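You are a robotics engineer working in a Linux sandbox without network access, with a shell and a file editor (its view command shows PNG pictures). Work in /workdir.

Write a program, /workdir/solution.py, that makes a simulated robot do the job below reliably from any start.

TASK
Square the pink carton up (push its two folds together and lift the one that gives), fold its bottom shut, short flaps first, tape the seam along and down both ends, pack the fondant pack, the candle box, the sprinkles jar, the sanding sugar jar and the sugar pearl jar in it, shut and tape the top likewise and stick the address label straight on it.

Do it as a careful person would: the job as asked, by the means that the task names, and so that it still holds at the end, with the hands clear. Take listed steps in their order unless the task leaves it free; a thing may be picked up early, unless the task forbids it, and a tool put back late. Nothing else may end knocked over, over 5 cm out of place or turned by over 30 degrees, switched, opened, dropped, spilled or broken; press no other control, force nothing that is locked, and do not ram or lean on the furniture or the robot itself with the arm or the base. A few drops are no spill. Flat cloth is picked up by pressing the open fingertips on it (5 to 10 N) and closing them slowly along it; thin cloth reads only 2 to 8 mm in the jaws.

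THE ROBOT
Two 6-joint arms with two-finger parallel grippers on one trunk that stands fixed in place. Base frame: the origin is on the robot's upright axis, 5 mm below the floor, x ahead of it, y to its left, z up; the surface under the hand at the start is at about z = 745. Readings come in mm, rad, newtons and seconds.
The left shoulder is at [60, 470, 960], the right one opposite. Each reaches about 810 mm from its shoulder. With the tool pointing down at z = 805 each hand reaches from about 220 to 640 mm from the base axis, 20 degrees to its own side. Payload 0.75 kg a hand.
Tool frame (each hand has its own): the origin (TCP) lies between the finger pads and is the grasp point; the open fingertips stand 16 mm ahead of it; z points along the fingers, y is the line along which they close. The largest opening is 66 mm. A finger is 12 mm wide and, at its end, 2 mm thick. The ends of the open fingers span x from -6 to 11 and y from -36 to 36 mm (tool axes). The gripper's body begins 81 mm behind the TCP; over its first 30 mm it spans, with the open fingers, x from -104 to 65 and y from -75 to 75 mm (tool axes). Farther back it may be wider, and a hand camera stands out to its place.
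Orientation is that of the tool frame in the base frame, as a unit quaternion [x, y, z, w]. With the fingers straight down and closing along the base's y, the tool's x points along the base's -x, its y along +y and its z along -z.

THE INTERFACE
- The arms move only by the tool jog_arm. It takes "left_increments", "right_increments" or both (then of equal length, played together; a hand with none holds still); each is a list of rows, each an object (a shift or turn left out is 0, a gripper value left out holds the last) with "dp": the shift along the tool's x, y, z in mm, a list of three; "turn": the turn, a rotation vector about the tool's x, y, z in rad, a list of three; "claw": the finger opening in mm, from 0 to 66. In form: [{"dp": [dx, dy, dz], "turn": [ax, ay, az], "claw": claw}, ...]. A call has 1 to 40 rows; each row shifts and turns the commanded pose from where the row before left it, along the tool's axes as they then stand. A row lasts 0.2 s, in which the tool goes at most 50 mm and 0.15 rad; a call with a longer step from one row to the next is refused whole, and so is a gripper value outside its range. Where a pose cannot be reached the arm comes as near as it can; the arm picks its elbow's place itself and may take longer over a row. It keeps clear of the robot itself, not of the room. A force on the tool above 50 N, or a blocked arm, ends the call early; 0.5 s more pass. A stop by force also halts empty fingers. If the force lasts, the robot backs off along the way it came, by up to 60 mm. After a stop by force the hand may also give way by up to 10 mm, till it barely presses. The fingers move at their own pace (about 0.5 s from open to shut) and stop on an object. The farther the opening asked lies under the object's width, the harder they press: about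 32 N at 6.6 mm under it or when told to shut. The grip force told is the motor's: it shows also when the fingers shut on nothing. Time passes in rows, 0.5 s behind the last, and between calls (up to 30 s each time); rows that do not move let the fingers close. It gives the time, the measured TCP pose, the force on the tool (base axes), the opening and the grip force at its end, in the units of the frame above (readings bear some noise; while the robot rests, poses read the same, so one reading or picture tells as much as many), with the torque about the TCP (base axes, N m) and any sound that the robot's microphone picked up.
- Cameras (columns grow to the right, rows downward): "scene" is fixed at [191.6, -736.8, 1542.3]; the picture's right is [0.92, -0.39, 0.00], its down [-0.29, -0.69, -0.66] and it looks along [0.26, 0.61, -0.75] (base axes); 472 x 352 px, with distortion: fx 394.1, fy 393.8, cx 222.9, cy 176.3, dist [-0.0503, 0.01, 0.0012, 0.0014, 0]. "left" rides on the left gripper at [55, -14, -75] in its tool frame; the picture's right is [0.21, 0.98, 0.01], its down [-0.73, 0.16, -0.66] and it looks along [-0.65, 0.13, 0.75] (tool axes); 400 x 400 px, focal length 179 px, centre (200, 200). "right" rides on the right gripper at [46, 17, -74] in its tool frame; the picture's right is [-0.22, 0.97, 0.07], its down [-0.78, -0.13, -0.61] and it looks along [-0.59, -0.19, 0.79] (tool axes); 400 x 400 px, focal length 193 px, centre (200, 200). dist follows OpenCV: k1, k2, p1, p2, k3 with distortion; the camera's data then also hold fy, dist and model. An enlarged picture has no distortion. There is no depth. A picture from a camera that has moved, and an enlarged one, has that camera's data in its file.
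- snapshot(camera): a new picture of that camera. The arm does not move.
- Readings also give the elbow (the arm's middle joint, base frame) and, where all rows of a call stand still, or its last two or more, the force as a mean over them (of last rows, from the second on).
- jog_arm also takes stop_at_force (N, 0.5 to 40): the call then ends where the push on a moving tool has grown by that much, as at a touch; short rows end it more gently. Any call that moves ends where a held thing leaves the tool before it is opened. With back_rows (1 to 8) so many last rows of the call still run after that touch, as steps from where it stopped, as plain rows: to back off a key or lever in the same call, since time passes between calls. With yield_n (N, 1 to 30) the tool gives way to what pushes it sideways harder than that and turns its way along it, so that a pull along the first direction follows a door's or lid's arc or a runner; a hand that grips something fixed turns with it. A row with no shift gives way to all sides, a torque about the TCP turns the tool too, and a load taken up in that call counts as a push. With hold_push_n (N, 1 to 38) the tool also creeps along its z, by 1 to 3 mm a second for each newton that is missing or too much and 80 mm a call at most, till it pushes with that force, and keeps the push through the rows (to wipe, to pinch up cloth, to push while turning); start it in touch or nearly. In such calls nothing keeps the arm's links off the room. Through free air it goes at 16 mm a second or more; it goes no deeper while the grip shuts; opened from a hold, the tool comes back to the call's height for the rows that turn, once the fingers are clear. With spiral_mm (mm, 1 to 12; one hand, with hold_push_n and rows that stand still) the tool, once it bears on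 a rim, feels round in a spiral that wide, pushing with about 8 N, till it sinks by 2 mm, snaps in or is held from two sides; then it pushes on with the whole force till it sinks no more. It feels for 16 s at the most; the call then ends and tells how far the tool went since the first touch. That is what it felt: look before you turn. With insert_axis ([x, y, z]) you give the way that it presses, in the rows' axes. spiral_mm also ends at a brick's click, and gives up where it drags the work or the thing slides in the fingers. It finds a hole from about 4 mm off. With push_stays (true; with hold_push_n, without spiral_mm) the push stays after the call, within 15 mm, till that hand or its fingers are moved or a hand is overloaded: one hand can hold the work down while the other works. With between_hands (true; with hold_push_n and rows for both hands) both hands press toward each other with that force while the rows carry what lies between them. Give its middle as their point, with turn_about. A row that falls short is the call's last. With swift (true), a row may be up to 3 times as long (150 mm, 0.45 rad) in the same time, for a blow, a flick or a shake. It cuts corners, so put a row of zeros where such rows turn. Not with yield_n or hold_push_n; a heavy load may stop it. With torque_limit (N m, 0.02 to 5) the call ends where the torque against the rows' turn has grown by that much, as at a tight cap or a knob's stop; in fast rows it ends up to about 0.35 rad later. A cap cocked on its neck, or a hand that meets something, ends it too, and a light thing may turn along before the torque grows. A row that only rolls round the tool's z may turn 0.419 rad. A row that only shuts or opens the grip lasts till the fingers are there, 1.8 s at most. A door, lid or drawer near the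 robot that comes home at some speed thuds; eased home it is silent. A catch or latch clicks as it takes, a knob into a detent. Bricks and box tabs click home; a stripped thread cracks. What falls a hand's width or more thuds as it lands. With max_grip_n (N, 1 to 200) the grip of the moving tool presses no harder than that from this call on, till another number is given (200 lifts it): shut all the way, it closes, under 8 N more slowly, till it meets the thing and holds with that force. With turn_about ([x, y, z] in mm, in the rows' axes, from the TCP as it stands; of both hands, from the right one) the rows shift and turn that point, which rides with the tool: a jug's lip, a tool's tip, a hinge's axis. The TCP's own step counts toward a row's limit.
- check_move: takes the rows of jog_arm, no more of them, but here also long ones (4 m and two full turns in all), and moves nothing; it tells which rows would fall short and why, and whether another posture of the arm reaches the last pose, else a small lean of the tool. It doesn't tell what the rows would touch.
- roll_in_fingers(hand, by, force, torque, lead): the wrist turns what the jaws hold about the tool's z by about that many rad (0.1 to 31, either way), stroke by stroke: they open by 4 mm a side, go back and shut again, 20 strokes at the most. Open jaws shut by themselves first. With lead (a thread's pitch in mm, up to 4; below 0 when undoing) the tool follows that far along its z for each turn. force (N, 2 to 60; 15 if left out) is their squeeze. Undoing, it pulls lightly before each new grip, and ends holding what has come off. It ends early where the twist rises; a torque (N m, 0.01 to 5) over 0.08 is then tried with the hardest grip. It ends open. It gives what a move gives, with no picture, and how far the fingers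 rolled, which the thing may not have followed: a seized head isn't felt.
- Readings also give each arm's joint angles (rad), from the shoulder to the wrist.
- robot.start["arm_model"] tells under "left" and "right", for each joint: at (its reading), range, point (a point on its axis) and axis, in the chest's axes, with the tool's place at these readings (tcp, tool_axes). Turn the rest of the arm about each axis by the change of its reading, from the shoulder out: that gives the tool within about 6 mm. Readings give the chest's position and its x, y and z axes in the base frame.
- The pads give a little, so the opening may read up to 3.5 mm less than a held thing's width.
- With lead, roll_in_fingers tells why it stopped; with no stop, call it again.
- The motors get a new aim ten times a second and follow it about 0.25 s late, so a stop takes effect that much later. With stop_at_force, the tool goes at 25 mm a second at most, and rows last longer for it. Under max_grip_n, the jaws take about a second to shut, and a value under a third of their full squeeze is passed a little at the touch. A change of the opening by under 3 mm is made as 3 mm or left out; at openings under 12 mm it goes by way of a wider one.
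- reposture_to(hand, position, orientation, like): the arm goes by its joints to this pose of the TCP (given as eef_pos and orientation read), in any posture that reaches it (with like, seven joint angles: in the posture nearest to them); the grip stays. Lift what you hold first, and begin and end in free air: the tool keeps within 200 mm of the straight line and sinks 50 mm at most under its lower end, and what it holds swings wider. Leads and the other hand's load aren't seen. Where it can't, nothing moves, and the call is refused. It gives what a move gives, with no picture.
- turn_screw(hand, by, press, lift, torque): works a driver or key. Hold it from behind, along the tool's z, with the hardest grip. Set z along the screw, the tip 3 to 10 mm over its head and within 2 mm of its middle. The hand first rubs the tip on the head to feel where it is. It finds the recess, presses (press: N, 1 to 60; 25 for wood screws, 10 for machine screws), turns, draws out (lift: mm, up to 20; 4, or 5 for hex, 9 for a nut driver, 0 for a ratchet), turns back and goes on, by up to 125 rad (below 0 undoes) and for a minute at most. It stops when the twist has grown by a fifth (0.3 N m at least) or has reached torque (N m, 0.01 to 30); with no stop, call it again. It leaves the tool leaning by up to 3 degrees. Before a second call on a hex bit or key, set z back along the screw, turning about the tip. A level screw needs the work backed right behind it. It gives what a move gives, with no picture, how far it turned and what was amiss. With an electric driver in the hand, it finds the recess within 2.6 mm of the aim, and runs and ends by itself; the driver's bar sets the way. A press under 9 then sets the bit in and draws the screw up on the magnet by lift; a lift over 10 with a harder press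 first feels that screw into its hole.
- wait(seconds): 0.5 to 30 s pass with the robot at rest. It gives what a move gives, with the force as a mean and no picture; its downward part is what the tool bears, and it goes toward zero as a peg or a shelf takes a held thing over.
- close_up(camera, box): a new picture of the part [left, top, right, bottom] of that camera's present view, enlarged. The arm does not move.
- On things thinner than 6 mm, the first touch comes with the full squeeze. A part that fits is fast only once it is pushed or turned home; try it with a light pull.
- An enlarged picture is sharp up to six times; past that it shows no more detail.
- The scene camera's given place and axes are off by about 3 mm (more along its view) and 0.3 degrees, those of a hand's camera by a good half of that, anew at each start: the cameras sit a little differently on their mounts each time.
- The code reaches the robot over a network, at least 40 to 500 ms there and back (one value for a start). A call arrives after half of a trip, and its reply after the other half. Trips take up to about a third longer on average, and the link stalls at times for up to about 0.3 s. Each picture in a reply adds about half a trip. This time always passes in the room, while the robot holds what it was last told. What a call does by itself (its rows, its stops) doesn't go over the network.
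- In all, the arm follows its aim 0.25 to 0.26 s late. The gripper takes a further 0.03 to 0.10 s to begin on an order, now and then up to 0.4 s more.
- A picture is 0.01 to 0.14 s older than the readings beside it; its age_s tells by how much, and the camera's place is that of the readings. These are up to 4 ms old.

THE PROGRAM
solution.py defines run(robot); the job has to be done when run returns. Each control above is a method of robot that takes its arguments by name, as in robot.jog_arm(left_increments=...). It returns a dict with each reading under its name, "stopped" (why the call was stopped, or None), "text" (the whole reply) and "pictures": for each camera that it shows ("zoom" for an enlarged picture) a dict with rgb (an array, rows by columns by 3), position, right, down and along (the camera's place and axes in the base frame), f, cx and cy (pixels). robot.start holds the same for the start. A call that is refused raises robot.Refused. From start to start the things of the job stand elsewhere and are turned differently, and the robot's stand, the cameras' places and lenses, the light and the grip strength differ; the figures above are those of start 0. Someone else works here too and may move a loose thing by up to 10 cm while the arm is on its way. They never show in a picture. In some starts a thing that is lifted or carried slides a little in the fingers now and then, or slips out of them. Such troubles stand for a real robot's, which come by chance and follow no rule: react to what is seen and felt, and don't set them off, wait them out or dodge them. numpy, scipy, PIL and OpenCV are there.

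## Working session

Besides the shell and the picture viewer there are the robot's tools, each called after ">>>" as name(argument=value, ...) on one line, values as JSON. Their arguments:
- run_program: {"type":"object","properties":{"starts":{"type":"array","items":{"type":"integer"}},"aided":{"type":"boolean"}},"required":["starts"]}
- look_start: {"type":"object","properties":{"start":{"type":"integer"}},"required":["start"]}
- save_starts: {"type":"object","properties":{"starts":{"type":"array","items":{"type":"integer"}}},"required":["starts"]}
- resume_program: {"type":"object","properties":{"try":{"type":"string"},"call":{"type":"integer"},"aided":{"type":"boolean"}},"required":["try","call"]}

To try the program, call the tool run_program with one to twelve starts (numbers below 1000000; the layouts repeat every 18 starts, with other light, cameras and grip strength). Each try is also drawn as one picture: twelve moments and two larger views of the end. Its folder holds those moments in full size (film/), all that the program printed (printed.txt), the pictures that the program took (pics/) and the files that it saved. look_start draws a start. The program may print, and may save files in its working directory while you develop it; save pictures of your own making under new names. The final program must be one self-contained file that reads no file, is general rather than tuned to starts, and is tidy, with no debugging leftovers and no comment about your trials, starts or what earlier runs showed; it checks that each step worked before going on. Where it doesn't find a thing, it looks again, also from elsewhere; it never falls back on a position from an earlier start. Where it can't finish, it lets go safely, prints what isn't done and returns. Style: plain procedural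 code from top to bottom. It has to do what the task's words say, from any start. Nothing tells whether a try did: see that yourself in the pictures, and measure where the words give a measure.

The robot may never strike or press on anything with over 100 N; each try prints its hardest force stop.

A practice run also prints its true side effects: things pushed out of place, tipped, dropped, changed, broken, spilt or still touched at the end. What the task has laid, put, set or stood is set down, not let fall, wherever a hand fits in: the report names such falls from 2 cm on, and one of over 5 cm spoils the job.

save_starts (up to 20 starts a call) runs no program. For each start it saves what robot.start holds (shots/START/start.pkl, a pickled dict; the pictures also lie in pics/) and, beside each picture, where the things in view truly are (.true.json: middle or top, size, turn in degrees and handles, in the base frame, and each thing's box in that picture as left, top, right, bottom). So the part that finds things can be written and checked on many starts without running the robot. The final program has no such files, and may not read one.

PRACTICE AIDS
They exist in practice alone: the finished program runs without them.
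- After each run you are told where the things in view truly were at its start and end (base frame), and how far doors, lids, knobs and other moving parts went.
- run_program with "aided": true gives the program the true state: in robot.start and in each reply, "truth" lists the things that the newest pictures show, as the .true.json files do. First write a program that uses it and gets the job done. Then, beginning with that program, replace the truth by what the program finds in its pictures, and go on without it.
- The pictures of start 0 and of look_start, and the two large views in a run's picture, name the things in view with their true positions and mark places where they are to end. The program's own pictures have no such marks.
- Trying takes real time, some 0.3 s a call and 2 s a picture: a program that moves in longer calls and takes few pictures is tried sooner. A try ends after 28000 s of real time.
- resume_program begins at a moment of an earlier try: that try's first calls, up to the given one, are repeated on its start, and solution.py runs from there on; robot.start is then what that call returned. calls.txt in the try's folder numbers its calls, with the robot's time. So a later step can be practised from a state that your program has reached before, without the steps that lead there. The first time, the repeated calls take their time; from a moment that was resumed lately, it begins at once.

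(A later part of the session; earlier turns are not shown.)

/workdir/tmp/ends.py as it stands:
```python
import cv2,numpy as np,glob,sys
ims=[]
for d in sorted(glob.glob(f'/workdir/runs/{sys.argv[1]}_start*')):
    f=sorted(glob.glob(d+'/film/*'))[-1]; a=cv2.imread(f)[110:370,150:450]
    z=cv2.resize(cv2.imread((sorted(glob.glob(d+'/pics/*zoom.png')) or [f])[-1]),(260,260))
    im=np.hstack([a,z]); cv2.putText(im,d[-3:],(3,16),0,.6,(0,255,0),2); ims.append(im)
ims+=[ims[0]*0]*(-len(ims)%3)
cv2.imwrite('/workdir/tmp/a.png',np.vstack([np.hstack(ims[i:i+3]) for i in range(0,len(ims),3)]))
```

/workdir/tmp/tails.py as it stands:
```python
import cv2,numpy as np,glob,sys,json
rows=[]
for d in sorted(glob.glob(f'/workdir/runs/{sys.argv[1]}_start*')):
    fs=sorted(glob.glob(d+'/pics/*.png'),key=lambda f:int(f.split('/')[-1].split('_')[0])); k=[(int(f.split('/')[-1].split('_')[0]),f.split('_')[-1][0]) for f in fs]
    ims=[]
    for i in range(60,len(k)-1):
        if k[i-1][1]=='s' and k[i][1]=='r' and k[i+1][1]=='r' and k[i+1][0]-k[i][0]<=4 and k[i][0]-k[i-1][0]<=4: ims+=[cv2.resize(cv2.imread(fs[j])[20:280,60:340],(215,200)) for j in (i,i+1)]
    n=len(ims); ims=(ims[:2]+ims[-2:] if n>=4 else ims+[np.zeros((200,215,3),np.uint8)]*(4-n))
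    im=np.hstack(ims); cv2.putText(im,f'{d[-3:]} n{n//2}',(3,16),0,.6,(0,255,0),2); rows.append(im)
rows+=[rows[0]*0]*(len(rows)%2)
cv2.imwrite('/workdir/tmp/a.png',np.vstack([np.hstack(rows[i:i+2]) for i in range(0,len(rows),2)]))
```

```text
truly, at the start (base frame, mm): pink carton middle [407.0, -214.0, 744.0], turned 12.0 degrees; fondant pack middle [287.0, 55.0, 759.0], turned -98.0 degrees; pink carton inside top [417.0, -257.0, 821.0], turned 12.0 degrees; candle box middle [417.0, 138.0, 754.0], turned 78.0 degrees; sprinkles jar middle [345.0, 232.0, 776.0], turned -41.0 degrees; sanding sugar jar middle [465.0, 9.0, 776.0], turned -91.0 degrees; sugar pearl jar middle [488.0, 251.0, 776.0], turned 85.0 degrees; address label middle [573.0, 36.0, 817.0], turned -93.0 degrees; pink carton left bottom flap middle [391.0, -304.0, 750.0], turned to 0.0 degrees (shut 90.0, open 0.0); pink carton left wall middle [373.0, -221.0, 750.0], turned to 2.0 degrees (shut 90.0, open 0.0); pink carton front bottom flap middle [426.0, -301.0, 744.0], turned to 0.0 degrees (shut 90.0, open 0.0); pink carton left top flap middle [356.0, -138.0, 750.0], turned to 0.0 degrees (shut 90.0, open 0.0); pink carton front top flap middle [389.0, -127.0, 744.0], turned to 0.0 degrees (shut 90.0, open 0.0); pink carton back bottom flap middle [572.0, -270.0, 753.0], turned to 0.0 degrees (shut 90.0, open 0.0); pink carton back wall middle [554.0, -183.0, 753.0], turned to 178.0 degrees (shut 90.0, open 0.0); pink carton back top flap middle [536.0, -96.0, 753.0], turned to 0.0 degrees (shut 90.0, open 0.0)
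truly, at the end (base frame, mm): pink carton middle [390.0, -246.0, 794.0], turned 164.0 degrees; address label middle [422.0, -172.0, 847.0], turned -107.0 degrees; pink carton front top flap middle [401.0, -209.0, 845.0], turned to 90.2 degrees (shut 90.0, open 0.0); pink carton right top flap middle [343.0, -153.0, 841.0], turned to 90.0 degrees (shut 90.0, open 0.0); pink carton back top flap middle [427.0, -137.0, 845.0], turned to 90.3 degrees (shut 90.0, open 0.0); pink carton back wall middle [438.0, -100.0, 794.0], turned to 88.2 degrees (shut 90.0, open 0.0); pink carton right wall middle [307.0, -141.0, 794.0], turned to 91.8 degrees (shut 90.0, open 0.0); pink carton left top flap middle [485.0, -193.0, 841.0], turned to 90.0 degrees (shut 90.0, open 0.0); label feeder middle [599.0, 35.0, 780.0], turned -93.0 degrees; pink carton left wall middle [521.0, -204.0, 794.0], turned to 91.8 degrees (shut 90.0, open 0.0)
truly, parts that move: pink carton left bottom flap turns from 90 (shut) to 0 (open) degrees: 0 at the start, -0.2 to 105.7 on the way, 89.7 at the end; pink carton left wall turns from 90 (shut) to 0 (open) degrees: 2 at the start, 2 to 135 on the way, 91.8 at the end; pink carton front bottom flap turns from 90 (shut) to 0 (open) degrees: 0 at the start, -1.5 to 90.3 on the way, 90 at the end; pink carton left top flap turns from 90 (shut) to 0 (open) degrees: 0 at the start, -95.2 to 107.3 on the way, 90 at the end; pink carton front top flap turns from 90 (shut) to 0 (open) degrees: 0 at the start, -100.7 to 90.3 on the way, 90.2 at the end; pink carton back bottom flap turns from 90 (shut) to 0 (open) degrees: 0 at the start, -0.4 to 90.3 on the way, 90 at the end; pink carton back wall turns from 90 (shut) to 0 (open) degrees: 178 at the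 start, 45 to 178 on the way, 88.2 at the end; pink carton back top flap turns from 90 (shut) to 0 (open) degrees: 0 at the start, -110.1 to 90.3 on the way, 90.3 at the end
The carton is packed, taped and labelled.

start 211: the program ran to its end; ended at 1478 s after 822 calls; force stops 0; side effects: none; picture: runs/189_start211/film.png
truly, at the start (base frame, mm): fondant pack middle [323.0, 158.0, 751.0], turned 14.0 degrees; pink carton inside top [478.0, -229.0, 813.0], turned -85.0 degrees; candle box middle [331.0, -73.0, 748.0], turned 103.0 degrees; sprinkles jar middle [430.0, -16.0, 772.0], turned -144.0 degrees; sanding sugar jar middle [472.0, 183.0, 772.0], turned 99.0 degrees; sugar pearl jar middle [385.0, 69.0, 772.0], turned -135.0 degrees; address label middle [540.0, 48.0, 810.0], turned -82.0 degrees; label feeder middle [566.0, 52.0, 772.0], turned -82.0 degrees; pink carton left bottom flap middle [435.0, -197.0, 743.0], turned to 0.0 degrees (shut 90.0, open 0.0); pink carton front bottom flap middle [434.0, -233.0, 737.0], turned to 0.0 degrees (shut 90.0, open 0.0); pink carton back bottom flap middle [446.0, -382.0, 746.0], turned to 0.0 degrees (shut 90.0, open 0.0); pink carton left wall middle [520.0, -190.0, 743.0], turned to 2.0 degrees (shut 90.0, open 0.0); pink carton right bottom flap middle [453.0, -417.0, 739.0], turned to -0.0 degrees (shut 90.0, open 0.0); pink carton back wall middle [535.0, -375.0, 746.0], turned to 178.0 degrees (shut 90.0, open 0.0); pink carton right wall middle [538.0, -410.0, 739.0], turned to 2.0 degrees (shut 90.0, open 0.0); pink carton left top flap middle [604.0, -183.0, 743.0], turned to 0.0 degrees (shut 90.0, open 0.0)
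truly, at the end (base frame, mm): pink carton middle [406.0, -237.0, 787.0], turned 167.0 degrees; address label middle [435.0, -161.0, 840.0], turned -105.0 degrees; pink carton front top flap middle [415.0, -200.0, 838.0], turned to 90.2 degrees (shut 90.0, open 0.0); pink carton right top flap middle [354.0, -148.0, 834.0], turned to 90.0 degrees (shut 90.0, open 0.0); pink carton back top flap middle [438.0, -126.0, 838.0], turned to 90.3 degrees (shut 90.0, open 0.0); pink carton back wall middle [447.0, -89.0, 787.0], turned to 87.7 degrees (shut 90.0, open 0.0); pink carton right wall middle [317.0, -138.0, 787.0], turned to 92.3 degrees (shut 90.0, open 0.0); label feeder middle [566.0, 52.0, 772.0], turned -82.0 degrees; pink carton left top flap middle [499.0, -178.0, 834.0], turned to 90.0 degrees (shut 90.0, open 0.0); pink carton left wall middle [535.0, -188.0, 787.0], turned to 92.3 degrees (shut 90.0, open 0.0)
truly, parts that move: pink carton left bottom flap turns from 90 (shut) to 0 (open) degrees: 0 at the start, 0 to 105.3 on the way, 89.7 at the end; pink carton front bottom flap turns from 90 (shut) to 0 (open) degrees: 0 at the start, -0.4 to 90.3 on the way, 90 at the end; pink carton back bottom flap turns from 90 (shut) to 0 (open) degrees: 0 at the start, -2.3 to 90.3 on the way, 90 at the end; pink carton left wall turns from 90 (shut) to 0 (open) degrees: 2 at the start, 2 to 135 on the way, 92.3 at the end; pink carton right bottom flap turns from 90 (shut) to 0 (open) degrees: -0 at the start, -0 to 156.9 on the way, 89.7 at the end; pink carton back wall turns from 90 (shut) to 0 (open) degrees: 178 at the start, 45 to 178 on the way, 87.7 at the end; pink carton right wall turns from 90 (shut) to 0 (open) degrees: 2 at the start, 2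 to 135 on the way, 92.3 at the end; pink carton left top flap turns from 90 (shut) to 0 (open) degrees: 0 at the start, -91.7 to 102.7 on the way, 90 at the end
The carton is packed, taped and labelled.

start 212: the program ran to its end; ended at 1225 s after 648 calls; force stops 0; side effects: none; picture: runs/189_start212/film.png
truly, at the start (base frame, mm): fondant pack middle [280.0, 221.0, 746.0], turned -92.0 degrees; pink carton inside top [429.0, -98.0, 809.0], turned -79.0 degrees; candle box middle [330.0, 49.0, 742.0], turned -164.0 degrees; sprinkles jar middle [558.0, 77.0, 764.0], turned 86.0 degrees; sanding sugar jar middle [363.0, 173.0, 764.0], turned -157.0 degrees; sugar pearl jar middle [389.0, 277.0, 764.0], turned -97.0 degrees; address label middle [533.0, 176.0, 806.0], turned -84.0 degrees; pink carton left bottom flap middle [383.0, -71.0, 739.0], turned to 0.0 degrees (shut 90.0, open 0.0); pink carton front bottom flap middle [385.0, -106.0, 732.0], turned to 0.0 degrees (shut 90.0, open 0.0); pink carton back bottom flap middle [413.0, -254.0, 742.0], turned to 0.0 degrees (shut 90.0, open 0.0); pink carton left wall middle [466.0, -56.0, 739.0], turned to 2.0 degrees (shut 90.0, open 0.0); pink carton right bottom flap middle [423.0, -288.0, 735.0], turned to -0.0 degrees (shut 90.0, open 0.0); pink carton back wall middle [500.0, -237.0, 742.0], turned to 178.0 degrees (shut 90.0, open 0.0); pink carton right wall middle [507.0, -272.0, 735.0], turned to 2.0 degrees (shut 90.0, open 0.0); pink carton left top flap middle [550.0, -40.0, 739.0], turned to 0.0 degrees (shut 90.0, open 0.0); pink carton front top flap middle [560.0, -74.0, 732.0], turned to 0.0 degrees (shut 90.0, open 0.0)
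truly, at the end (base frame, mm): pink carton middle [395.0, -249.0, 783.0], turned 163.0 degrees; address label middle [434.0, -154.0, 836.0], turned -106.0 degrees; pink carton front top flap middle [407.0, -213.0, 834.0], turned to 90.2 degrees (shut 90.0, open 0.0); pink carton right top flap middle [348.0, -155.0, 830.0], turned to 90.0 degrees (shut 90.0, open 0.0); pink carton back top flap middle [431.0, -139.0, 834.0], turned to 90.3 degrees (shut 90.0, open 0.0); label feeder middle [558.0, 179.0, 768.0], turned -83.0 degrees; pink carton back wall middle [442.0, -103.0, 783.0], turned to 89.6 degrees (shut 90.0, open 0.0); pink carton right wall middle [312.0, -143.0, 783.0], turned to 90.4 degrees (shut 90.0, open 0.0); pink carton left top flap middle [489.0, -197.0, 830.0], turned to 90.0 degrees (shut 90.0, open 0.0); pink carton left wall middle [526.0, -209.0, 783.0], turned to 90.4 degrees (shut 90.0, open 0.0); blue tape gun middle [526.0, -530.0, 760.0], turned 7.0 degrees
truly, parts that move: pink carton left bottom flap turns from 90 (shut) to 0 (open) degrees: 0 at the start, -0.5 to 106.1 on the way, 89.7 at the end; pink carton front bottom flap turns from 90 (shut) to 0 (open) degrees: 0 at the start, -1.1 to 90.3 on the way, 90 at the end; pink carton back bottom flap turns from 90 (shut) to 0 (open) degrees: 0 at the start, -0.5 to 90.3 on the way, 90 at the end; pink carton left wall turns from 90 (shut) to 0 (open) degrees: 2 at the start, 2 to 135 on the way, 90.4 at the end; pink carton right bottom flap turns from 90 (shut) to 0 (open) degrees: -0 at the start, -0 to 153 on the way, 89.7 at the end; pink carton back wall turns from 90 (shut) to 0 (open) degrees: 178 at the start, 45 to 178 on the way, 89.6 at the end; pink carton right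 wall turns from 90 (shut) to 0 (open) degrees: 2 at the start, 2 to 90.7 on the way, 90.4 at the end; pink carton left top flap turns from 90 (shut) to 0 (open) degrees: 0 at the start, -94.7 to 108.1 on the way, 90 at the end
The carton is packed, taped and labelled.

start 213: the program ran to its end; ended at 2016 s after 1042 calls; force stops 0; side effects: none; picture: runs/189_start213/film.png
truly, at the start (base frame, mm): fondant pack middle [389.0, 227.0, 749.0], turned 123.0 degrees; pink carton inside top [442.0, -211.0, 811.0], turned -107.0 degrees; candle box middle [366.0, 110.0, 744.0], turned 145.0 degrees; sprinkles jar middle [599.0, 181.0, 768.0], turned -33.0 degrees; sanding sugar jar middle [572.0, -86.0, 768.0], turned 169.0 degrees; sugar pearl jar middle [514.0, -95.0, 768.0], turned -19.0 degrees; address label middle [595.0, 52.0, 807.0], turned -94.0 degrees; pink carton left bottom flap middle [414.0, -166.0, 741.0], turned to 0.0 degrees (shut 90.0, open 0.0); pink carton front bottom flap middle [400.0, -199.0, 734.0], turned to 0.0 degrees (shut 90.0, open 0.0); pink carton left wall middle [495.0, -191.0, 741.0], turned to 2.0 degrees (shut 90.0, open 0.0); pink carton back bottom flap middle [356.0, -342.0, 743.0], turned to 0.0 degrees (shut 90.0, open 0.0); pink carton back wall middle [441.0, -368.0, 743.0], turned to 178.0 degrees (shut 90.0, open 0.0); pink carton right bottom flap middle [350.0, -377.0, 737.0], turned to -0.0 degrees (shut 90.0, open 0.0); pink carton left top flap middle [576.0, -215.0, 741.0], turned to 0.0 degrees (shut 90.0, open 0.0); pink carton right wall middle [431.0, -402.0, 737.0], turned to 2.0 degrees (shut 90.0, open 0.0); pink carton front top flap middle [570.0, -250.0, 734.0], turned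 to 0.0 degrees (shut 90.0, open 0.0)
truly, at the end (base frame, mm): pink carton middle [398.0, -299.0, 785.0], turned 165.0 degrees; fondant pack middle [418.0, -240.0, 752.0], turned -105.0 degrees; pink carton inside top [419.0, -225.0, 740.0], turned 165.0 degrees; candle box middle [419.0, -237.0, 781.0], turned -102.0 degrees; sprinkles jar middle [599.0, 181.0, 768.0], turned -33.0 degrees; sanding sugar jar middle [464.0, 173.0, 768.0], turned -145.0 degrees; sugar pearl jar middle [413.0, 75.0, 768.0], turned 18.0 degrees; address label middle [595.0, 52.0, 807.0], turned -94.0 degrees; pink carton front top flap middle [391.0, -327.0, 859.0], turned to -50.8 degrees (shut 90.0, open 0.0); pink carton right top flap middle [286.0, -187.0, 856.0], turned to -49.6 degrees (shut 90.0, open 0.0); pink carton right wall middle [314.0, -196.0, 785.0], turned to 92.3 degrees (shut 90.0, open 0.0); pink carton right bottom flap middle [350.0, -208.0, 738.0], turned to 89.9 degrees (shut 90.0, open 0.0); pink carton left top flap middle [555.0, -263.0, 858.0], turned to -45.4 degrees (shut 90.0, open 0.0); pink carton back top flap middle [453.0, -122.0, 857.0], turned to -56.2 degrees (shut 90.0, open 0.0); pink carton back wall middle [445.0, -152.0, 785.0], turned to 87.7 degrees (shut 90.0, open 0.0); pink carton left wall middle [529.0, -255.0, 785.0], turned to 92.3 degrees (shut 90.0, open 0.0)
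truly, parts that move: pink carton left bottom flap turns from 90 (shut) to 0 (open) degrees: 0 at the start, -1 to 106 on the way, 89.9 at the end; pink carton front bottom flap turns from 90 (shut) to 0 (open) degrees: 0 at the start, -1.4 to 90.3 on the way, 90.1 at the end; pink carton left wall turns from 90 (shut) to 0 (open) degrees: 2 at the start, 2 to 135 on the way, 92.3 at the end; pink carton back bottom flap turns from 90 (shut) to 0 (open) degrees: 0 at the start, -1.6 to 90.3 on the way, 90.2 at the end; pink carton back wall turns from 90 (shut) to 0 (open) degrees: 178 at the start, 45 to 178 on the way, 87.7 at the end; pink carton right bottom flap turns from 90 (shut) to 0 (open) degrees: -0 at the start, -0 to 154 on the way, 89.9 at the end; pink carton left top flap turns from 90 (shut) to 0 (open) degrees: 0 at the start, -91.3 to 1.1 on the way, -45.4 at the end; pink carton right wall turns from 90 (shut) to 0 (open) degrees: 2 at the start, 2 to 135 on the way, 92.3 at the end
Stopped: the red jar could not be packed. Not done: packing the goods, folding its top, taping its top, sticking the label on.

start 214: the program ran to its end; ended at 1482 s after 909 calls; force stops 0; side effects: none; picture: runs/189_start214/film.png
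truly, at the start (base frame, mm): pink carton middle [411.0, -195.0, 749.0], turned -95.0 degrees; fondant pack middle [431.0, 40.0, 764.0], turned -167.0 degrees; pink carton inside top [367.0, -191.0, 826.0], turned -95.0 degrees; candle box middle [553.0, 25.0, 759.0], turned 20.0 degrees; sprinkles jar middle [324.0, 0.0, 781.0], turned 46.0 degrees; sanding sugar jar middle [340.0, 153.0, 781.0], turned -125.0 degrees; sugar pearl jar middle [424.0, 273.0, 781.0], turned -120.0 degrees; address label middle [548.0, 162.0, 822.0], turned -95.0 degrees; label feeder middle [574.0, 160.0, 785.0], turned -95.0 degrees; pink carton left bottom flap middle [330.0, -152.0, 755.0], turned to 0.0 degrees (shut 90.0, open 0.0); pink carton front bottom flap middle [323.0, -187.0, 749.0], turned to 0.0 degrees (shut 90.0, open 0.0); pink carton left wall middle [414.0, -160.0, 755.0], turned to 2.0 degrees (shut 90.0, open 0.0); pink carton back bottom flap middle [309.0, -336.0, 758.0], turned to 0.0 degrees (shut 90.0, open 0.0); pink carton left top flap middle [499.0, -167.0, 755.0], turned to 0.0 degrees (shut 90.0, open 0.0); pink carton back wall middle [398.0, -344.0, 758.0], turned to 178.0 degrees (shut 90.0, open 0.0); pink carton front top flap middle [500.0, -203.0, 749.0], turned to 0.0 degrees (shut 90.0, open 0.0)
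truly, at the end (base frame, mm): pink carton middle [386.0, -231.0, 799.0], turned 169.0 degrees; address label middle [412.0, -141.0, 852.0], turned -100.0 degrees; pink carton front top flap middle [393.0, -193.0, 850.0], turned to 90.2 degrees (shut 90.0, open 0.0); pink carton right top flap middle [331.0, -144.0, 846.0], turned to 90.0 degrees (shut 90.0, open 0.0); pink carton back top flap middle [414.0, -119.0, 850.0], turned to 90.3 degrees (shut 90.0, open 0.0); pink carton back wall middle [421.0, -81.0, 799.0], turned to 87.7 degrees (shut 90.0, open 0.0); pink carton right wall middle [294.0, -135.0, 799.0], turned to 92.3 degrees (shut 90.0, open 0.0); label feeder middle [574.0, 160.0, 785.0], turned -95.0 degrees; pink carton left top flap middle [476.0, -169.0, 846.0], turned to 90.0 degrees (shut 90.0, open 0.0); pink carton left wall middle [513.0, -177.0, 799.0], turned to 92.3 degrees (shut 90.0, open 0.0)
truly, parts that move: pink carton left bottom flap turns from 90 (shut) to 0 (open) degrees: 0 at the start, -1.4 to 104 on the way, 89.7 at the end; pink carton front bottom flap turns from 90 (shut) to 0 (open) degrees: 0 at the start, -1.5 to 90.3 on the way, 90 at the end; pink carton left wall turns from 90 (shut) to 0 (open) degrees: 2 at the start, 2 to 135 on the way, 92.3 at the end; pink carton back bottom flap turns from 90 (shut) to 0 (open) degrees: 0 at the start, -1.5 to 90.3 on the way, 90 at the end; pink carton left top flap turns from 90 (shut) to 0 (open) degrees: 0 at the start, -92.3 to 108.3 on the way, 90 at the end; pink carton back wall turns from 90 (shut) to 0 (open) degrees: 178 at the start, 45 to 178 on the way, 87.7 at the end; pink carton front top flap turns from 90 (shut) to 0 (open) degrees: 0 at the start,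 -101.6 to 90.3 on the way, 90.2 at the end; pink carton back top flap turns from 90 (shut) to 0 (open) degrees: 0 at the start, -110.2 to 90.3 on the way, 90.3 at the end
The carton is packed, taped and labelled.

start 215: the program ran to its end; ended at 1122 s after 660 calls; force stops 0; side effects: none; picture: runs/189_start215/film.png
truly, at the start (base frame, mm): pink carton middle [375.0, -167.0, 735.0], turned -69.0 degrees; fondant pack middle [277.0, 55.0, 749.0], turned -88.0 degrees; pink carton inside top [333.0, -182.0, 812.0], turned -69.0 degrees; candle box middle [285.0, 232.0, 746.0], turned 36.0 degrees; sprinkles jar middle [388.0, 297.0, 767.0], turned -170.0 degrees; sanding sugar jar middle [401.0, 43.0, 767.0], turned 103.0 degrees; sugar pearl jar middle [505.0, 5.0, 767.0], turned -114.0 degrees; address label middle [545.0, 165.0, 808.0], turned -98.0 degrees; pink carton left wall middle [363.0, -134.0, 742.0], turned to 2.0 degrees (shut 90.0, open 0.0); pink carton left bottom flap middle [283.0, -164.0, 742.0], turned to 0.0 degrees (shut 90.0, open 0.0); pink carton front bottom flap middle [292.0, -198.0, 735.0], turned to 0.0 degrees (shut 90.0, open 0.0); pink carton left top flap middle [442.0, -104.0, 742.0], turned to 0.0 degrees (shut 90.0, open 0.0); pink carton front top flap middle [458.0, -135.0, 735.0], turned to 0.0 degrees (shut 90.0, open 0.0); pink carton back wall middle [428.0, -307.0, 744.0], turned to 178.0 degrees (shut 90.0, open 0.0); pink carton back bottom flap middle [345.0, -338.0, 744.0], turned to 0.0 degrees (shut 90.0, open 0.0); pink carton back top flap middle [511.0, -276.0, 744.0], turned to 0.0 degrees (shut 90.0, open 0.0)
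truly, at the end (base frame, mm): pink carton middle [403.0, -250.0, 786.0], turned 164.0 degrees; address label middle [439.0, -158.0, 838.0], turned -104.0 degrees; pink carton front top flap middle [413.0, -213.0, 836.0], turned to 90.2 degrees (shut 90.0, open 0.0); pink carton right top flap middle [354.0, -158.0, 832.0], turned to 90.0 degrees (shut 90.0, open 0.0); pink carton back top flap middle [438.0, -140.0, 836.0], turned to 90.3 degrees (shut 90.0, open 0.0); pink carton right wall middle [318.0, -146.0, 786.0], turned to 91.7 degrees (shut 90.0, open 0.0); pink carton back wall middle [448.0, -103.0, 786.0], turned to 88.3 degrees (shut 90.0, open 0.0); label feeder middle [570.0, 161.0, 771.0], turned -98.0 degrees; pink carton left top flap middle [497.0, -195.0, 832.0], turned to 90.0 degrees (shut 90.0, open 0.0); blue tape gun middle [466.0, -563.0, 762.0], turned -28.0 degrees; pink carton left wall middle [533.0, -206.0, 786.0], turned to 91.7 degrees (shut 90.0, open 0.0)
truly, parts that move: pink carton left wall turns from 90 (shut) to 0 (open) degrees: 2 at the start, 2 to 135 on the way, 91.7 at the end; pink carton left bottom flap turns from 90 (shut) to 0 (open) degrees: 0 at the start, -0.6 to 105.4 on the way, 89.7 at the end; pink carton front bottom flap turns from 90 (shut) to 0 (open) degrees: 0 at the start, -0.7 to 90.4 on the way, 90 at the end; pink carton left top flap turns from 90 (shut) to 0 (open) degrees: 0 at the start, -97.3 to 108.4 on the way, 90 at the end; pink carton front top flap turns from 90 (shut) to 0 (open) degrees: 0 at the start, -100.4 to 90.3 on the way, 90.2 at the end; pink carton back wall turns from 90 (shut) to 0 (open) degrees: 178 at the start, 45 to 178 on the way, 88.3 at the end; pink carton back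 bottom flap turns from 90 (shut) to 0 (open) degrees: 0 at the start, -0.5 to 90.3 on the way, 90 at the end; pink carton back top flap turns from 90 (shut) to 0 (open) degrees: 0 at the start, -107 to 90.3 on the way, 90.3 at the end
The carton is packed, taped and labelled.
```

```bash
cd /workdir && python3 tmp/ends.py 189 && cp tmp/a.png tmp/ends189.png && python3 tmp/tails.py 189 && cp tmp/a.png tmp/tails189.png; cat src/goods.py
```

```text
# ---------------------------------------------------------------- the goods

GRIP_FORCE = {"fondant pack": 9, "candle box": 6, "red jar": 15, "blue jar": 15, "white jar": 15}
STRAIGHT = [(0, 0)]                                                 # how far a grip leans about the tool's x and y
TILTS = [(0, tilt) for tilt in (0, -20, 20, -35, 35, -45, 45)]
LEANS = lattice((-15, 15, 3), (-20, 20, 3))
PLACES = {"fondant pack": (0, -8), "candle box": (0, -8), "red jar": (64, -34), "blue jar": (64, 36), "white jar": (-64, 0)}
SPARE_PLACES = [(-64, -34), (-64, 36), (64, 36), (64, -34)]


def carton_blocks(box, folds):
    """The carton's body and its upper flaps, which are folded in by the angles given."""
    C, a, m = box
    height = C[2] - S["table"]
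    blocks = [block(C - height / 2 * UP, np.column_stack([a, m, UP]), (226, 156, height))]
    for flap, angle in folds.items():
        out, side, hinge, length = flap_hinge(box, flap)
        ray = spin(np.cross(out, UP), angle) @ UP
        blocks.append(block(hinge + 37.5 * ray, np.column_stack([side, ray, np.cross(side, ray)]), (length, 75, 12)))
    return blocks


def grip_point(thing):
    if thing["lying"]:
        return thing["centre"] + 14 * thing["axes"][:, 0] + 4 * UP
    return thing["centre"] + (thing["size"][2] / 2 - (5 if thing["round"] else 1)) * UP


def claw_for(thing, R):
    """The opening for a grip: narrower where the hand has to lean for lack of room."""
    return min(thing["size"][1] + (18 if "walls" in thing else 14 if abs(R[2, 1]) > 0.1 else 30), 66)


def rights(thing, R):
    """Whether a lying jar can be stood up with this grip."""
    return thing["lying"] and R[:, 2] @ thing["axes"][:, 0] < -0.5


def best_grip(hand, thing, others, tilts):
    """The clearest way for a hand to take a thing from above, as its merit and the tool's axes."""
    p, grips, others = grip_point(thing), [(-1000, None)], thing.get("walls", others)
    tilts = LEANS if "walls" in thing and tilts is TILTS else tilts
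    for yaw in range(0, 360, 15) if thing["round"] else (0, 22, -22, 180, 202, 158):
        for lean, tilt in tilts:
            R = aim(-UP, x=spin(UP, yaw) @ thing["axes"][:, 0]) @ rotmat(np.radians((lean, tilt, 0)))
            if reaches(hand, way(p - 80 * R[:, 2], R), way(p, R), way(p + 60 * UP, R)):
                room = gaps(np.vstack([hand_points(p - back * R[:, 2], R, claw_for(thing, R)) for back in (0, 30, 60)]), others).min()
                grips.append((min(room, 25) - 0.15 * abs(tilt) - 0.3 * abs(lean) - 0.2 * max(stretch(hand, p, R) - 570, 0)
                              - abs(posture(hand, way(p, R))[5]) - 12 * (yaw % 15 > 0) + 20 * (room > 3 and rights(thing, R)), R))
    if tilts is TILTS and not thing["round"] and max(merit for merit, _ in grips) < 0:
        grips.append(best_grip(hand, thing, others, LEANS * (0.55, 1)))
    return max(grips, key=lambda grip: grip[0])


def aloft(hand, p, R, height):
    """A way point above p, drawn in toward the shoulder and turned to point down as far as the arm needs."""
    p, inward = vec(p[0], p[1], max(p[2], S["table"] + height)), unit(vec(60 - p[0], 470 * SIDE[hand] - p[1], 0))
    while stretch(hand, p, R) > 585:
        p = p + 5 * inward
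    turns = [rotmat(t * np.cross(R[:, 2], -UP)) @ R for t in np.linspace(0, 1, 11)]
    return way(p, next((turn for turn in turns if reaches(hand, way(p, turn))), R))


def holds(hand, thing):
    return abs(opening(hand) - thing["size"][1]) < 11


def pick(hand, name, tilts):
    """Look at a thing from close above, take it and lift it. Gives the tool's axes, or None if that did not work."""
    thing = S["things"][name]
    p, R = grip_point(thing), best_grip(hand, thing, obstacles(name), tilts)[1]
    if R is None:
        search(name)
        raise Failed(f"the {name} is out of reach")
    over = way(p - 80 * R[:, 2], R, 66)
    travel(**{hand: [aloft(hand, *aimed(hand), 210), onto(hand, dict(aloft(hand, over["p"], R, 210), claw=66), over), over]})
    if "walls" not in thing and not look_for(name, hand):
        return None
    turned = 0 if thing["round"] else wrap(bearing(S["things"][name]["axes"][:, 0]) - bearing(thing["axes"][:, 0]), 180)
    thing, R = S["things"][name], spin(UP, turned) @ R
    if np.linalg.norm(grip_point(thing) - p) > 12 or abs(turned) > 10:
        return None
    p = grip_point(thing)
    travel(**{hand: way(p - 40 * R[:, 2], R, claw_for(thing, R))})
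    move(**{hand: [way(p), way()]}, speed=90)
    move(**{hand: [way(claw=0)] + [way()] * 4}, max_grip_n=GRIP_FORCE[name])
    rep('grip ' + name, hand)
    if holds(hand, thing):
        move(**{hand: way(p + 50 * UP)}, speed=120)
    if holds(hand, thing):
        note(name, S["seen"][name] + (0, 0, wrap(bearing(R[:, 1]) + 90 - S["seen"][name][2], 180), 0, 0, 0))
        S["held"] = name, hand, p, R
        return R
    let_go(hand, 66)
    search(name)
    return None


def let_go(hand, claw, strip=0):
    """Open the hand and draw it back; first it goes `strip` deeper, which frees what clings to a finger."""
    (p, R), S["held"] = aimed(hand), None
    move(**{hand: [way(claw=claw), way(), way(), way(p - strip * UP), way(), way(p),
                   way(p - 50 * R[:, 2]), aloft(hand, p - 50 * R[:, 2], R, 210)]}, speed=120, max_grip_n=200)


def put(hand, name, places, R, height):
    """Carry a thing to the first of the places where it goes all the way down. Gives that place, or None if it slipped out."""
    thing = S["things"][name]
    for p in places:
        above = way(p + 60 * UP, R)
        travel(**{hand: aloft(hand, *aimed(hand), height)})
        if holds(hand, thing):
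            travel(**{hand: [onto(hand, aloft(hand, p, R, height), above), above]})
        if holds(hand, thing):
            press_on(hand, [way(p), way()], speed=60)
        rep('put', hand)
        arrived = holds(hand, thing)
        if not arrived or pose(hand)[0][2] < p[2] + 12:
            let_go(hand, min(max(opening(hand), thing["size"][1]) + 10, 66), 18 if thing["round"] else 9)
            return p if arrived else None
    raise Failed(f"the {name} does not go down into its place")


def ease(name):
    """How well each hand can take a thing where it stands."""
    return {hand: best_grip(hand, S["things"][name], obstacles(name), TILTS)[0] for hand in HANDS}


def shift(name, spots, zones=()):
    """Take a thing to the best of the spots, out of the zones if it can be. Tells whether it was set down there.

    A spot is a place on the table, its merit and the turns allowed there. A lying jar is stood up on the way,
    or else laid down with its lid toward the arm."""
    grips = ease(name)
    hand, other = HANDS if grips["left"] > min(grips["right"], 0) else HANDS[::-1]
    stand_back([other])
    p, R = None, pick(hand, name, TILTS)
    if R is not None:
        thing, others, ways = S["things"][name], obstacles(name), []
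        tip, size = np.eye(3), S["seen"][name][3:]
        if rights(thing, R):
            tip, size = spin(thing["axes"][:, 1], -90), size[::-1]
        R, grip = tip @ R, tip @ (grip_point(thing) - thing["centre"]) + UP
        body = lattice((-0.5, 0.5, 4), (-0.5, 0.5, 3), (-0.3, 0.5, 3)) * size @ thing["axes"].T
        home = thing["centre"], -200, [S["seen"][name][2], *range(0, 360, 30)]
        for spot, merit, yaws in sorted(spots, key=lambda spot: -spot[1]) + [home]:
            if ways and merit + 24 < max(w[0] for w in ways):
                break
            centre = vec(spot[0], spot[1], S["table"] + size[2] / 2)
            if shape_of(name, size) == "lying jar":
                yaws = bearing(vec(60, 470 * SIDE[hand], 0) - centre) + vec(0, -45, 45)
            for yaw in yaws:
                Q = spin(UP, yaw - S["seen"][name][2])
                p = centre + Q @ grip
                if reaches(hand, way(p - 50 * Q @ R[:, 2], Q @ R), way(p + 50 * UP, Q @ R), way(p, Q @ R)):
                    room = gaps(np.vstack([centre + body @ Q.T] + [hand_points(p + up * UP, Q @ R, 60) for up in (0, 40)]), others).min()
                    cost = 45 * (gaps(centre + body @ Q.T, zones).min() < 6) + abs(posture(hand, way(p, Q @ R))[5])
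                    ways.append((min(room, 25, 8 * room - 21) + merit - cost, p, yaw, Q))
        if not ways:
            raise Failed(f"there is no place to set the {name} down")
        merit, p, yaw, Q = max(ways, key=lambda w: w[0])
        log('shift', name, hand, round(merit), p)
        spare = [w[1] for w in ways if w[2] == yaw and w[0] > merit - 25 and np.linalg.norm(w[1] - p) > 70]
        p = put(hand, name, [p] + spare[:1] + [vec(*thing["centre"][:2], p[2])], Q @ R, size[2] + (175 if "height" in S else 95))
        if p is None:
            search(name)
        else:
            note(name, np.r_[(p - Q @ grip)[:2], yaw, size])
    stand_back([hand])
    return p is not None


def free_spots(name, zones):
    """Spots on the left of the table, the better the farther they lie from the zones."""
    length, width, height = S["things"][name]["size"]
    places = lattice((200, 640, 19), (0, 440, 19), (S["table"] + 20, 0, 1))
    room = gaps(np.array([places, places + (height - 20) * UP]), obstacles(name)).min(0)
    places = places[(on_table(places) > length / 2 + 10) & (room > width / 2 + 8)]
    merits = (0.2 * np.minimum(gaps(places, zones + [handover_zone()]), 70) - 15 * (gaps(places, zones) < width / 2 + 8)
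              + 0.12 * np.minimum(on_table(places), 100) - 0.02 * np.linalg.norm(places[:, :2] - (330, 200), axis=1))
    return [(place, merit, range(0, 360, 30)) for place, merit in zip(places, merits)]


def clear(zones, but=None, least=-np.inf):
    """Take the goods that stand in the zones to the side, the easiest first, as far as they are easier than `least`."""
    goods = [name for name in GRIP_FORCE if name in S["things"] and name != but]
    for _ in range(15):
        names = [name for name in goods if gaps(footprint(S["things"][name]), zones).min() < 0]
        merit, name = max(((max(ease(name).values()), name) for name in names), default=(least, None))
        if merit <= least:
            return
        if shift(name, free_spots(name, zones), zones):
            goods.remove(name)
    raise Failed("no room could be made on the table")


def handover_zone():
    """Where the left hand sets the goods down for the right one."""
    return block(S["work"] + (-75, 185, 0), spin(UP, -15), (120, 100, 200))


def hand_over(name):
    """Bring a thing to where the right hand can take it from straight above."""
    thing, zones = S["things"][name], [handover_zone()]
    clear(zones, name)
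    for margin in ((40, 110, 200), (120, 140, 200)):
        merit = max(ease(name).values())
        if merit < 3 and "walls" not in thing:
            clear(zones + [dict(thing, size=thing["size"] + margin)], name, merit)
    places = zones[0]["centre"] + lattice((-40, 40, 5), (-30, 15, 4), (thing["size"][2] / 2, 0, 1)) @ zones[0]["axes"].T
    yaws = S["yaw"] + 90 + np.arange(0, 360, 30 if thing["round"] else 180)
    merits = [best_grip("right", dict(thing, centre=place, axes=spin(UP, yaws[0])), obstacles(name), STRAIGHT)[0] for place in places]
    spots = [(place, 2 * min(merit, 18) + 0.3 * min(inside, 90), yaws) for place, merit, inside in zip(places, merits, on_table(places))
             if inside > 28 and stretch("right", place + thing["size"][2] / 2 * UP, aim(-UP, x=heading(0))) < 584]
    shift(name, spots + free_spots(name, [thing]))


def not_pink(view):
    return closed(likeness(view, S["pink"][view["camera"]] + (0.05, 0), (0.17, 0.08)) < 0.3)


def packed_goods():
    """The room that the goods in the carton take."""
    C, a, m = carton_box()
    axes = np.column_stack([a, m, UP])
    return [block(C + axes @ place, axes, size[[1, 0, 2]], "jar" in name) for name, (place, size) in S["packed"].items()]


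def search_carton(name):
    """Look into the carton from four sides for a thing that has fallen in. Tells whether it was found."""
    C, a, m = set_carton(12, 60)
    axes, jar, votes = np.column_stack([a, m, UP]), "jar" in name, []
    cells = np.stack(np.meshgrid(np.arange(-94, -5, 4), np.arange(-108, 109, 3), np.arange(-72, 73, 3), indexing="ij"), -1)[..., [1, 2, 0]]
    grid = C + cells @ axes.T
    for s, t in ((-60, -50), (-60, 50), (25, 28), (80, -35)):
        travel(right=onto("right", looking(C + axes @ (s, t, 75), C + axes @ (max(s, -25), 0, -70), 0)))
        view = snap("right")
        packs = coloured(view, "green") + coloured(view, "yellow") > 0
        shown = np.where((view["light"] < 80) | packs & jar, np.nan, not_pink(view) if jar else coloured(view, KINDS[name][0]))
        eye = (view["eye"] - C) @ axes
        at_rim = cells + (eye - cells) * cells[..., 2:] / (cells[..., 2:] - eye[2])
        votes.append(np.where((np.abs(at_rim[..., :2]) < (108, 73)).all(-1),
                              [sample(shown, project(view, level)) for level in grid], np.nan))
    stand_back(["right"])
    filled = np.nansum(votes, 0) > np.maximum(np.isfinite(votes).sum(0) - 0.5, 1.5)
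    filled &= gaps(grid, [dict(good, size=good["size"] + (12, 12, 200)) for good in packed_goods() if jar]) > 0
    cuts = []
    for level, points in zip(filled, grid):
        count, labels = cv2.connectedComponents(np.uint8(swollen(~swollen(closed(level) == 0, 2), 2)))
        cuts.append(max([points[labels == k] for k in range(1, count + 1)], key=len))
    cut = [cut for cut in cuts if len(cut) >= 0.8 * max(map(len, cuts))][-1]
    log(f"[{S['robot'].n}] inside?", name, list(map(len, cuts)))
    if len(cut) < 70:
        return False
    spreads, ways = np.linalg.eigh(np.cov(cut[:, :2].T))
    size = min(sides(name), key=lambda size: abs(np.log(size[0] / size[1] * np.sqrt(spreads[0] / spreads[1]))))
    note(name, np.r_[cut.mean(0)[:2], bearing(ways[:, 1]), size])
    thing = S["things"][name]
    thing["centre"][2] = max(cut[0, 2] - size[2] / 2, thing["centre"][2] + 4)
    thing["walls"] = packed_goods() + [block(C + axes @ (*middle, -50), axes, (300, 300, 100))
                                       for middle in ((260, 0), (-260, 0), (0, 225), (0, -225))]
    inside_log(name, thing)
    return True


def stands_at(p):
    """Whether something shows in the carton at this place."""
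    see_carton()
    view = snap("right")
    return sample(not_pink(view), project(view, p + lattice((-15, 15, 7), (-15, 15, 7), (0, 0, 1))[None])).mean() > 0.3


def pack_one(name):
    for _ in range(12):
        box = C, a, m = set_carton(18, 60)
        S["carton blocks"] = carton_blocks(box, dict(zip(FLAPS, S["standing"][4:])))
        stand_back(["left"])
        if S["things"][name]["lying"]:
            shift(name, free_spots(name, []))
        elif best_grip("right", S["things"][name], obstacles(name), STRAIGHT)[0] < 6:
            hand_over(name)
        elif pick("right", name, STRAIGHT) is not None:
            thing = S["things"][name]
            height = grip_point(thing)[2] + 8 + (name == "candle box") * S["seen"]["fondant pack"][5]
            places = [vec(*(C + s * a + t * m)[:2], height) for s, t in [PLACES[name]] + SPARE_PLACES * thing["round"]]
            p = put("right", name, places, aim(-UP, x=-m), thing["size"][2] + 180)
            if p is not None and stands_at(p):
                S["packed"][name] = np.array([a, m, UP]) @ (p + thing["centre"] - grip_point(thing) - C), thing["size"]
                return
            if np.linalg.norm((aimed("right")[0] - C)[:2]) > 130 or not search_carton(name):
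                search(name)
    raise Failed(f"the {name} could not be packed")


def pack():
    S.setdefault("packed", {})
    for name in [name for name in GRIP_FORCE if name in S["things"]]:
        pack_one(name)
        del S["things"][name]
        mark(name.split()[0])
    S["carton blocks"] = []
    stand_back()
```

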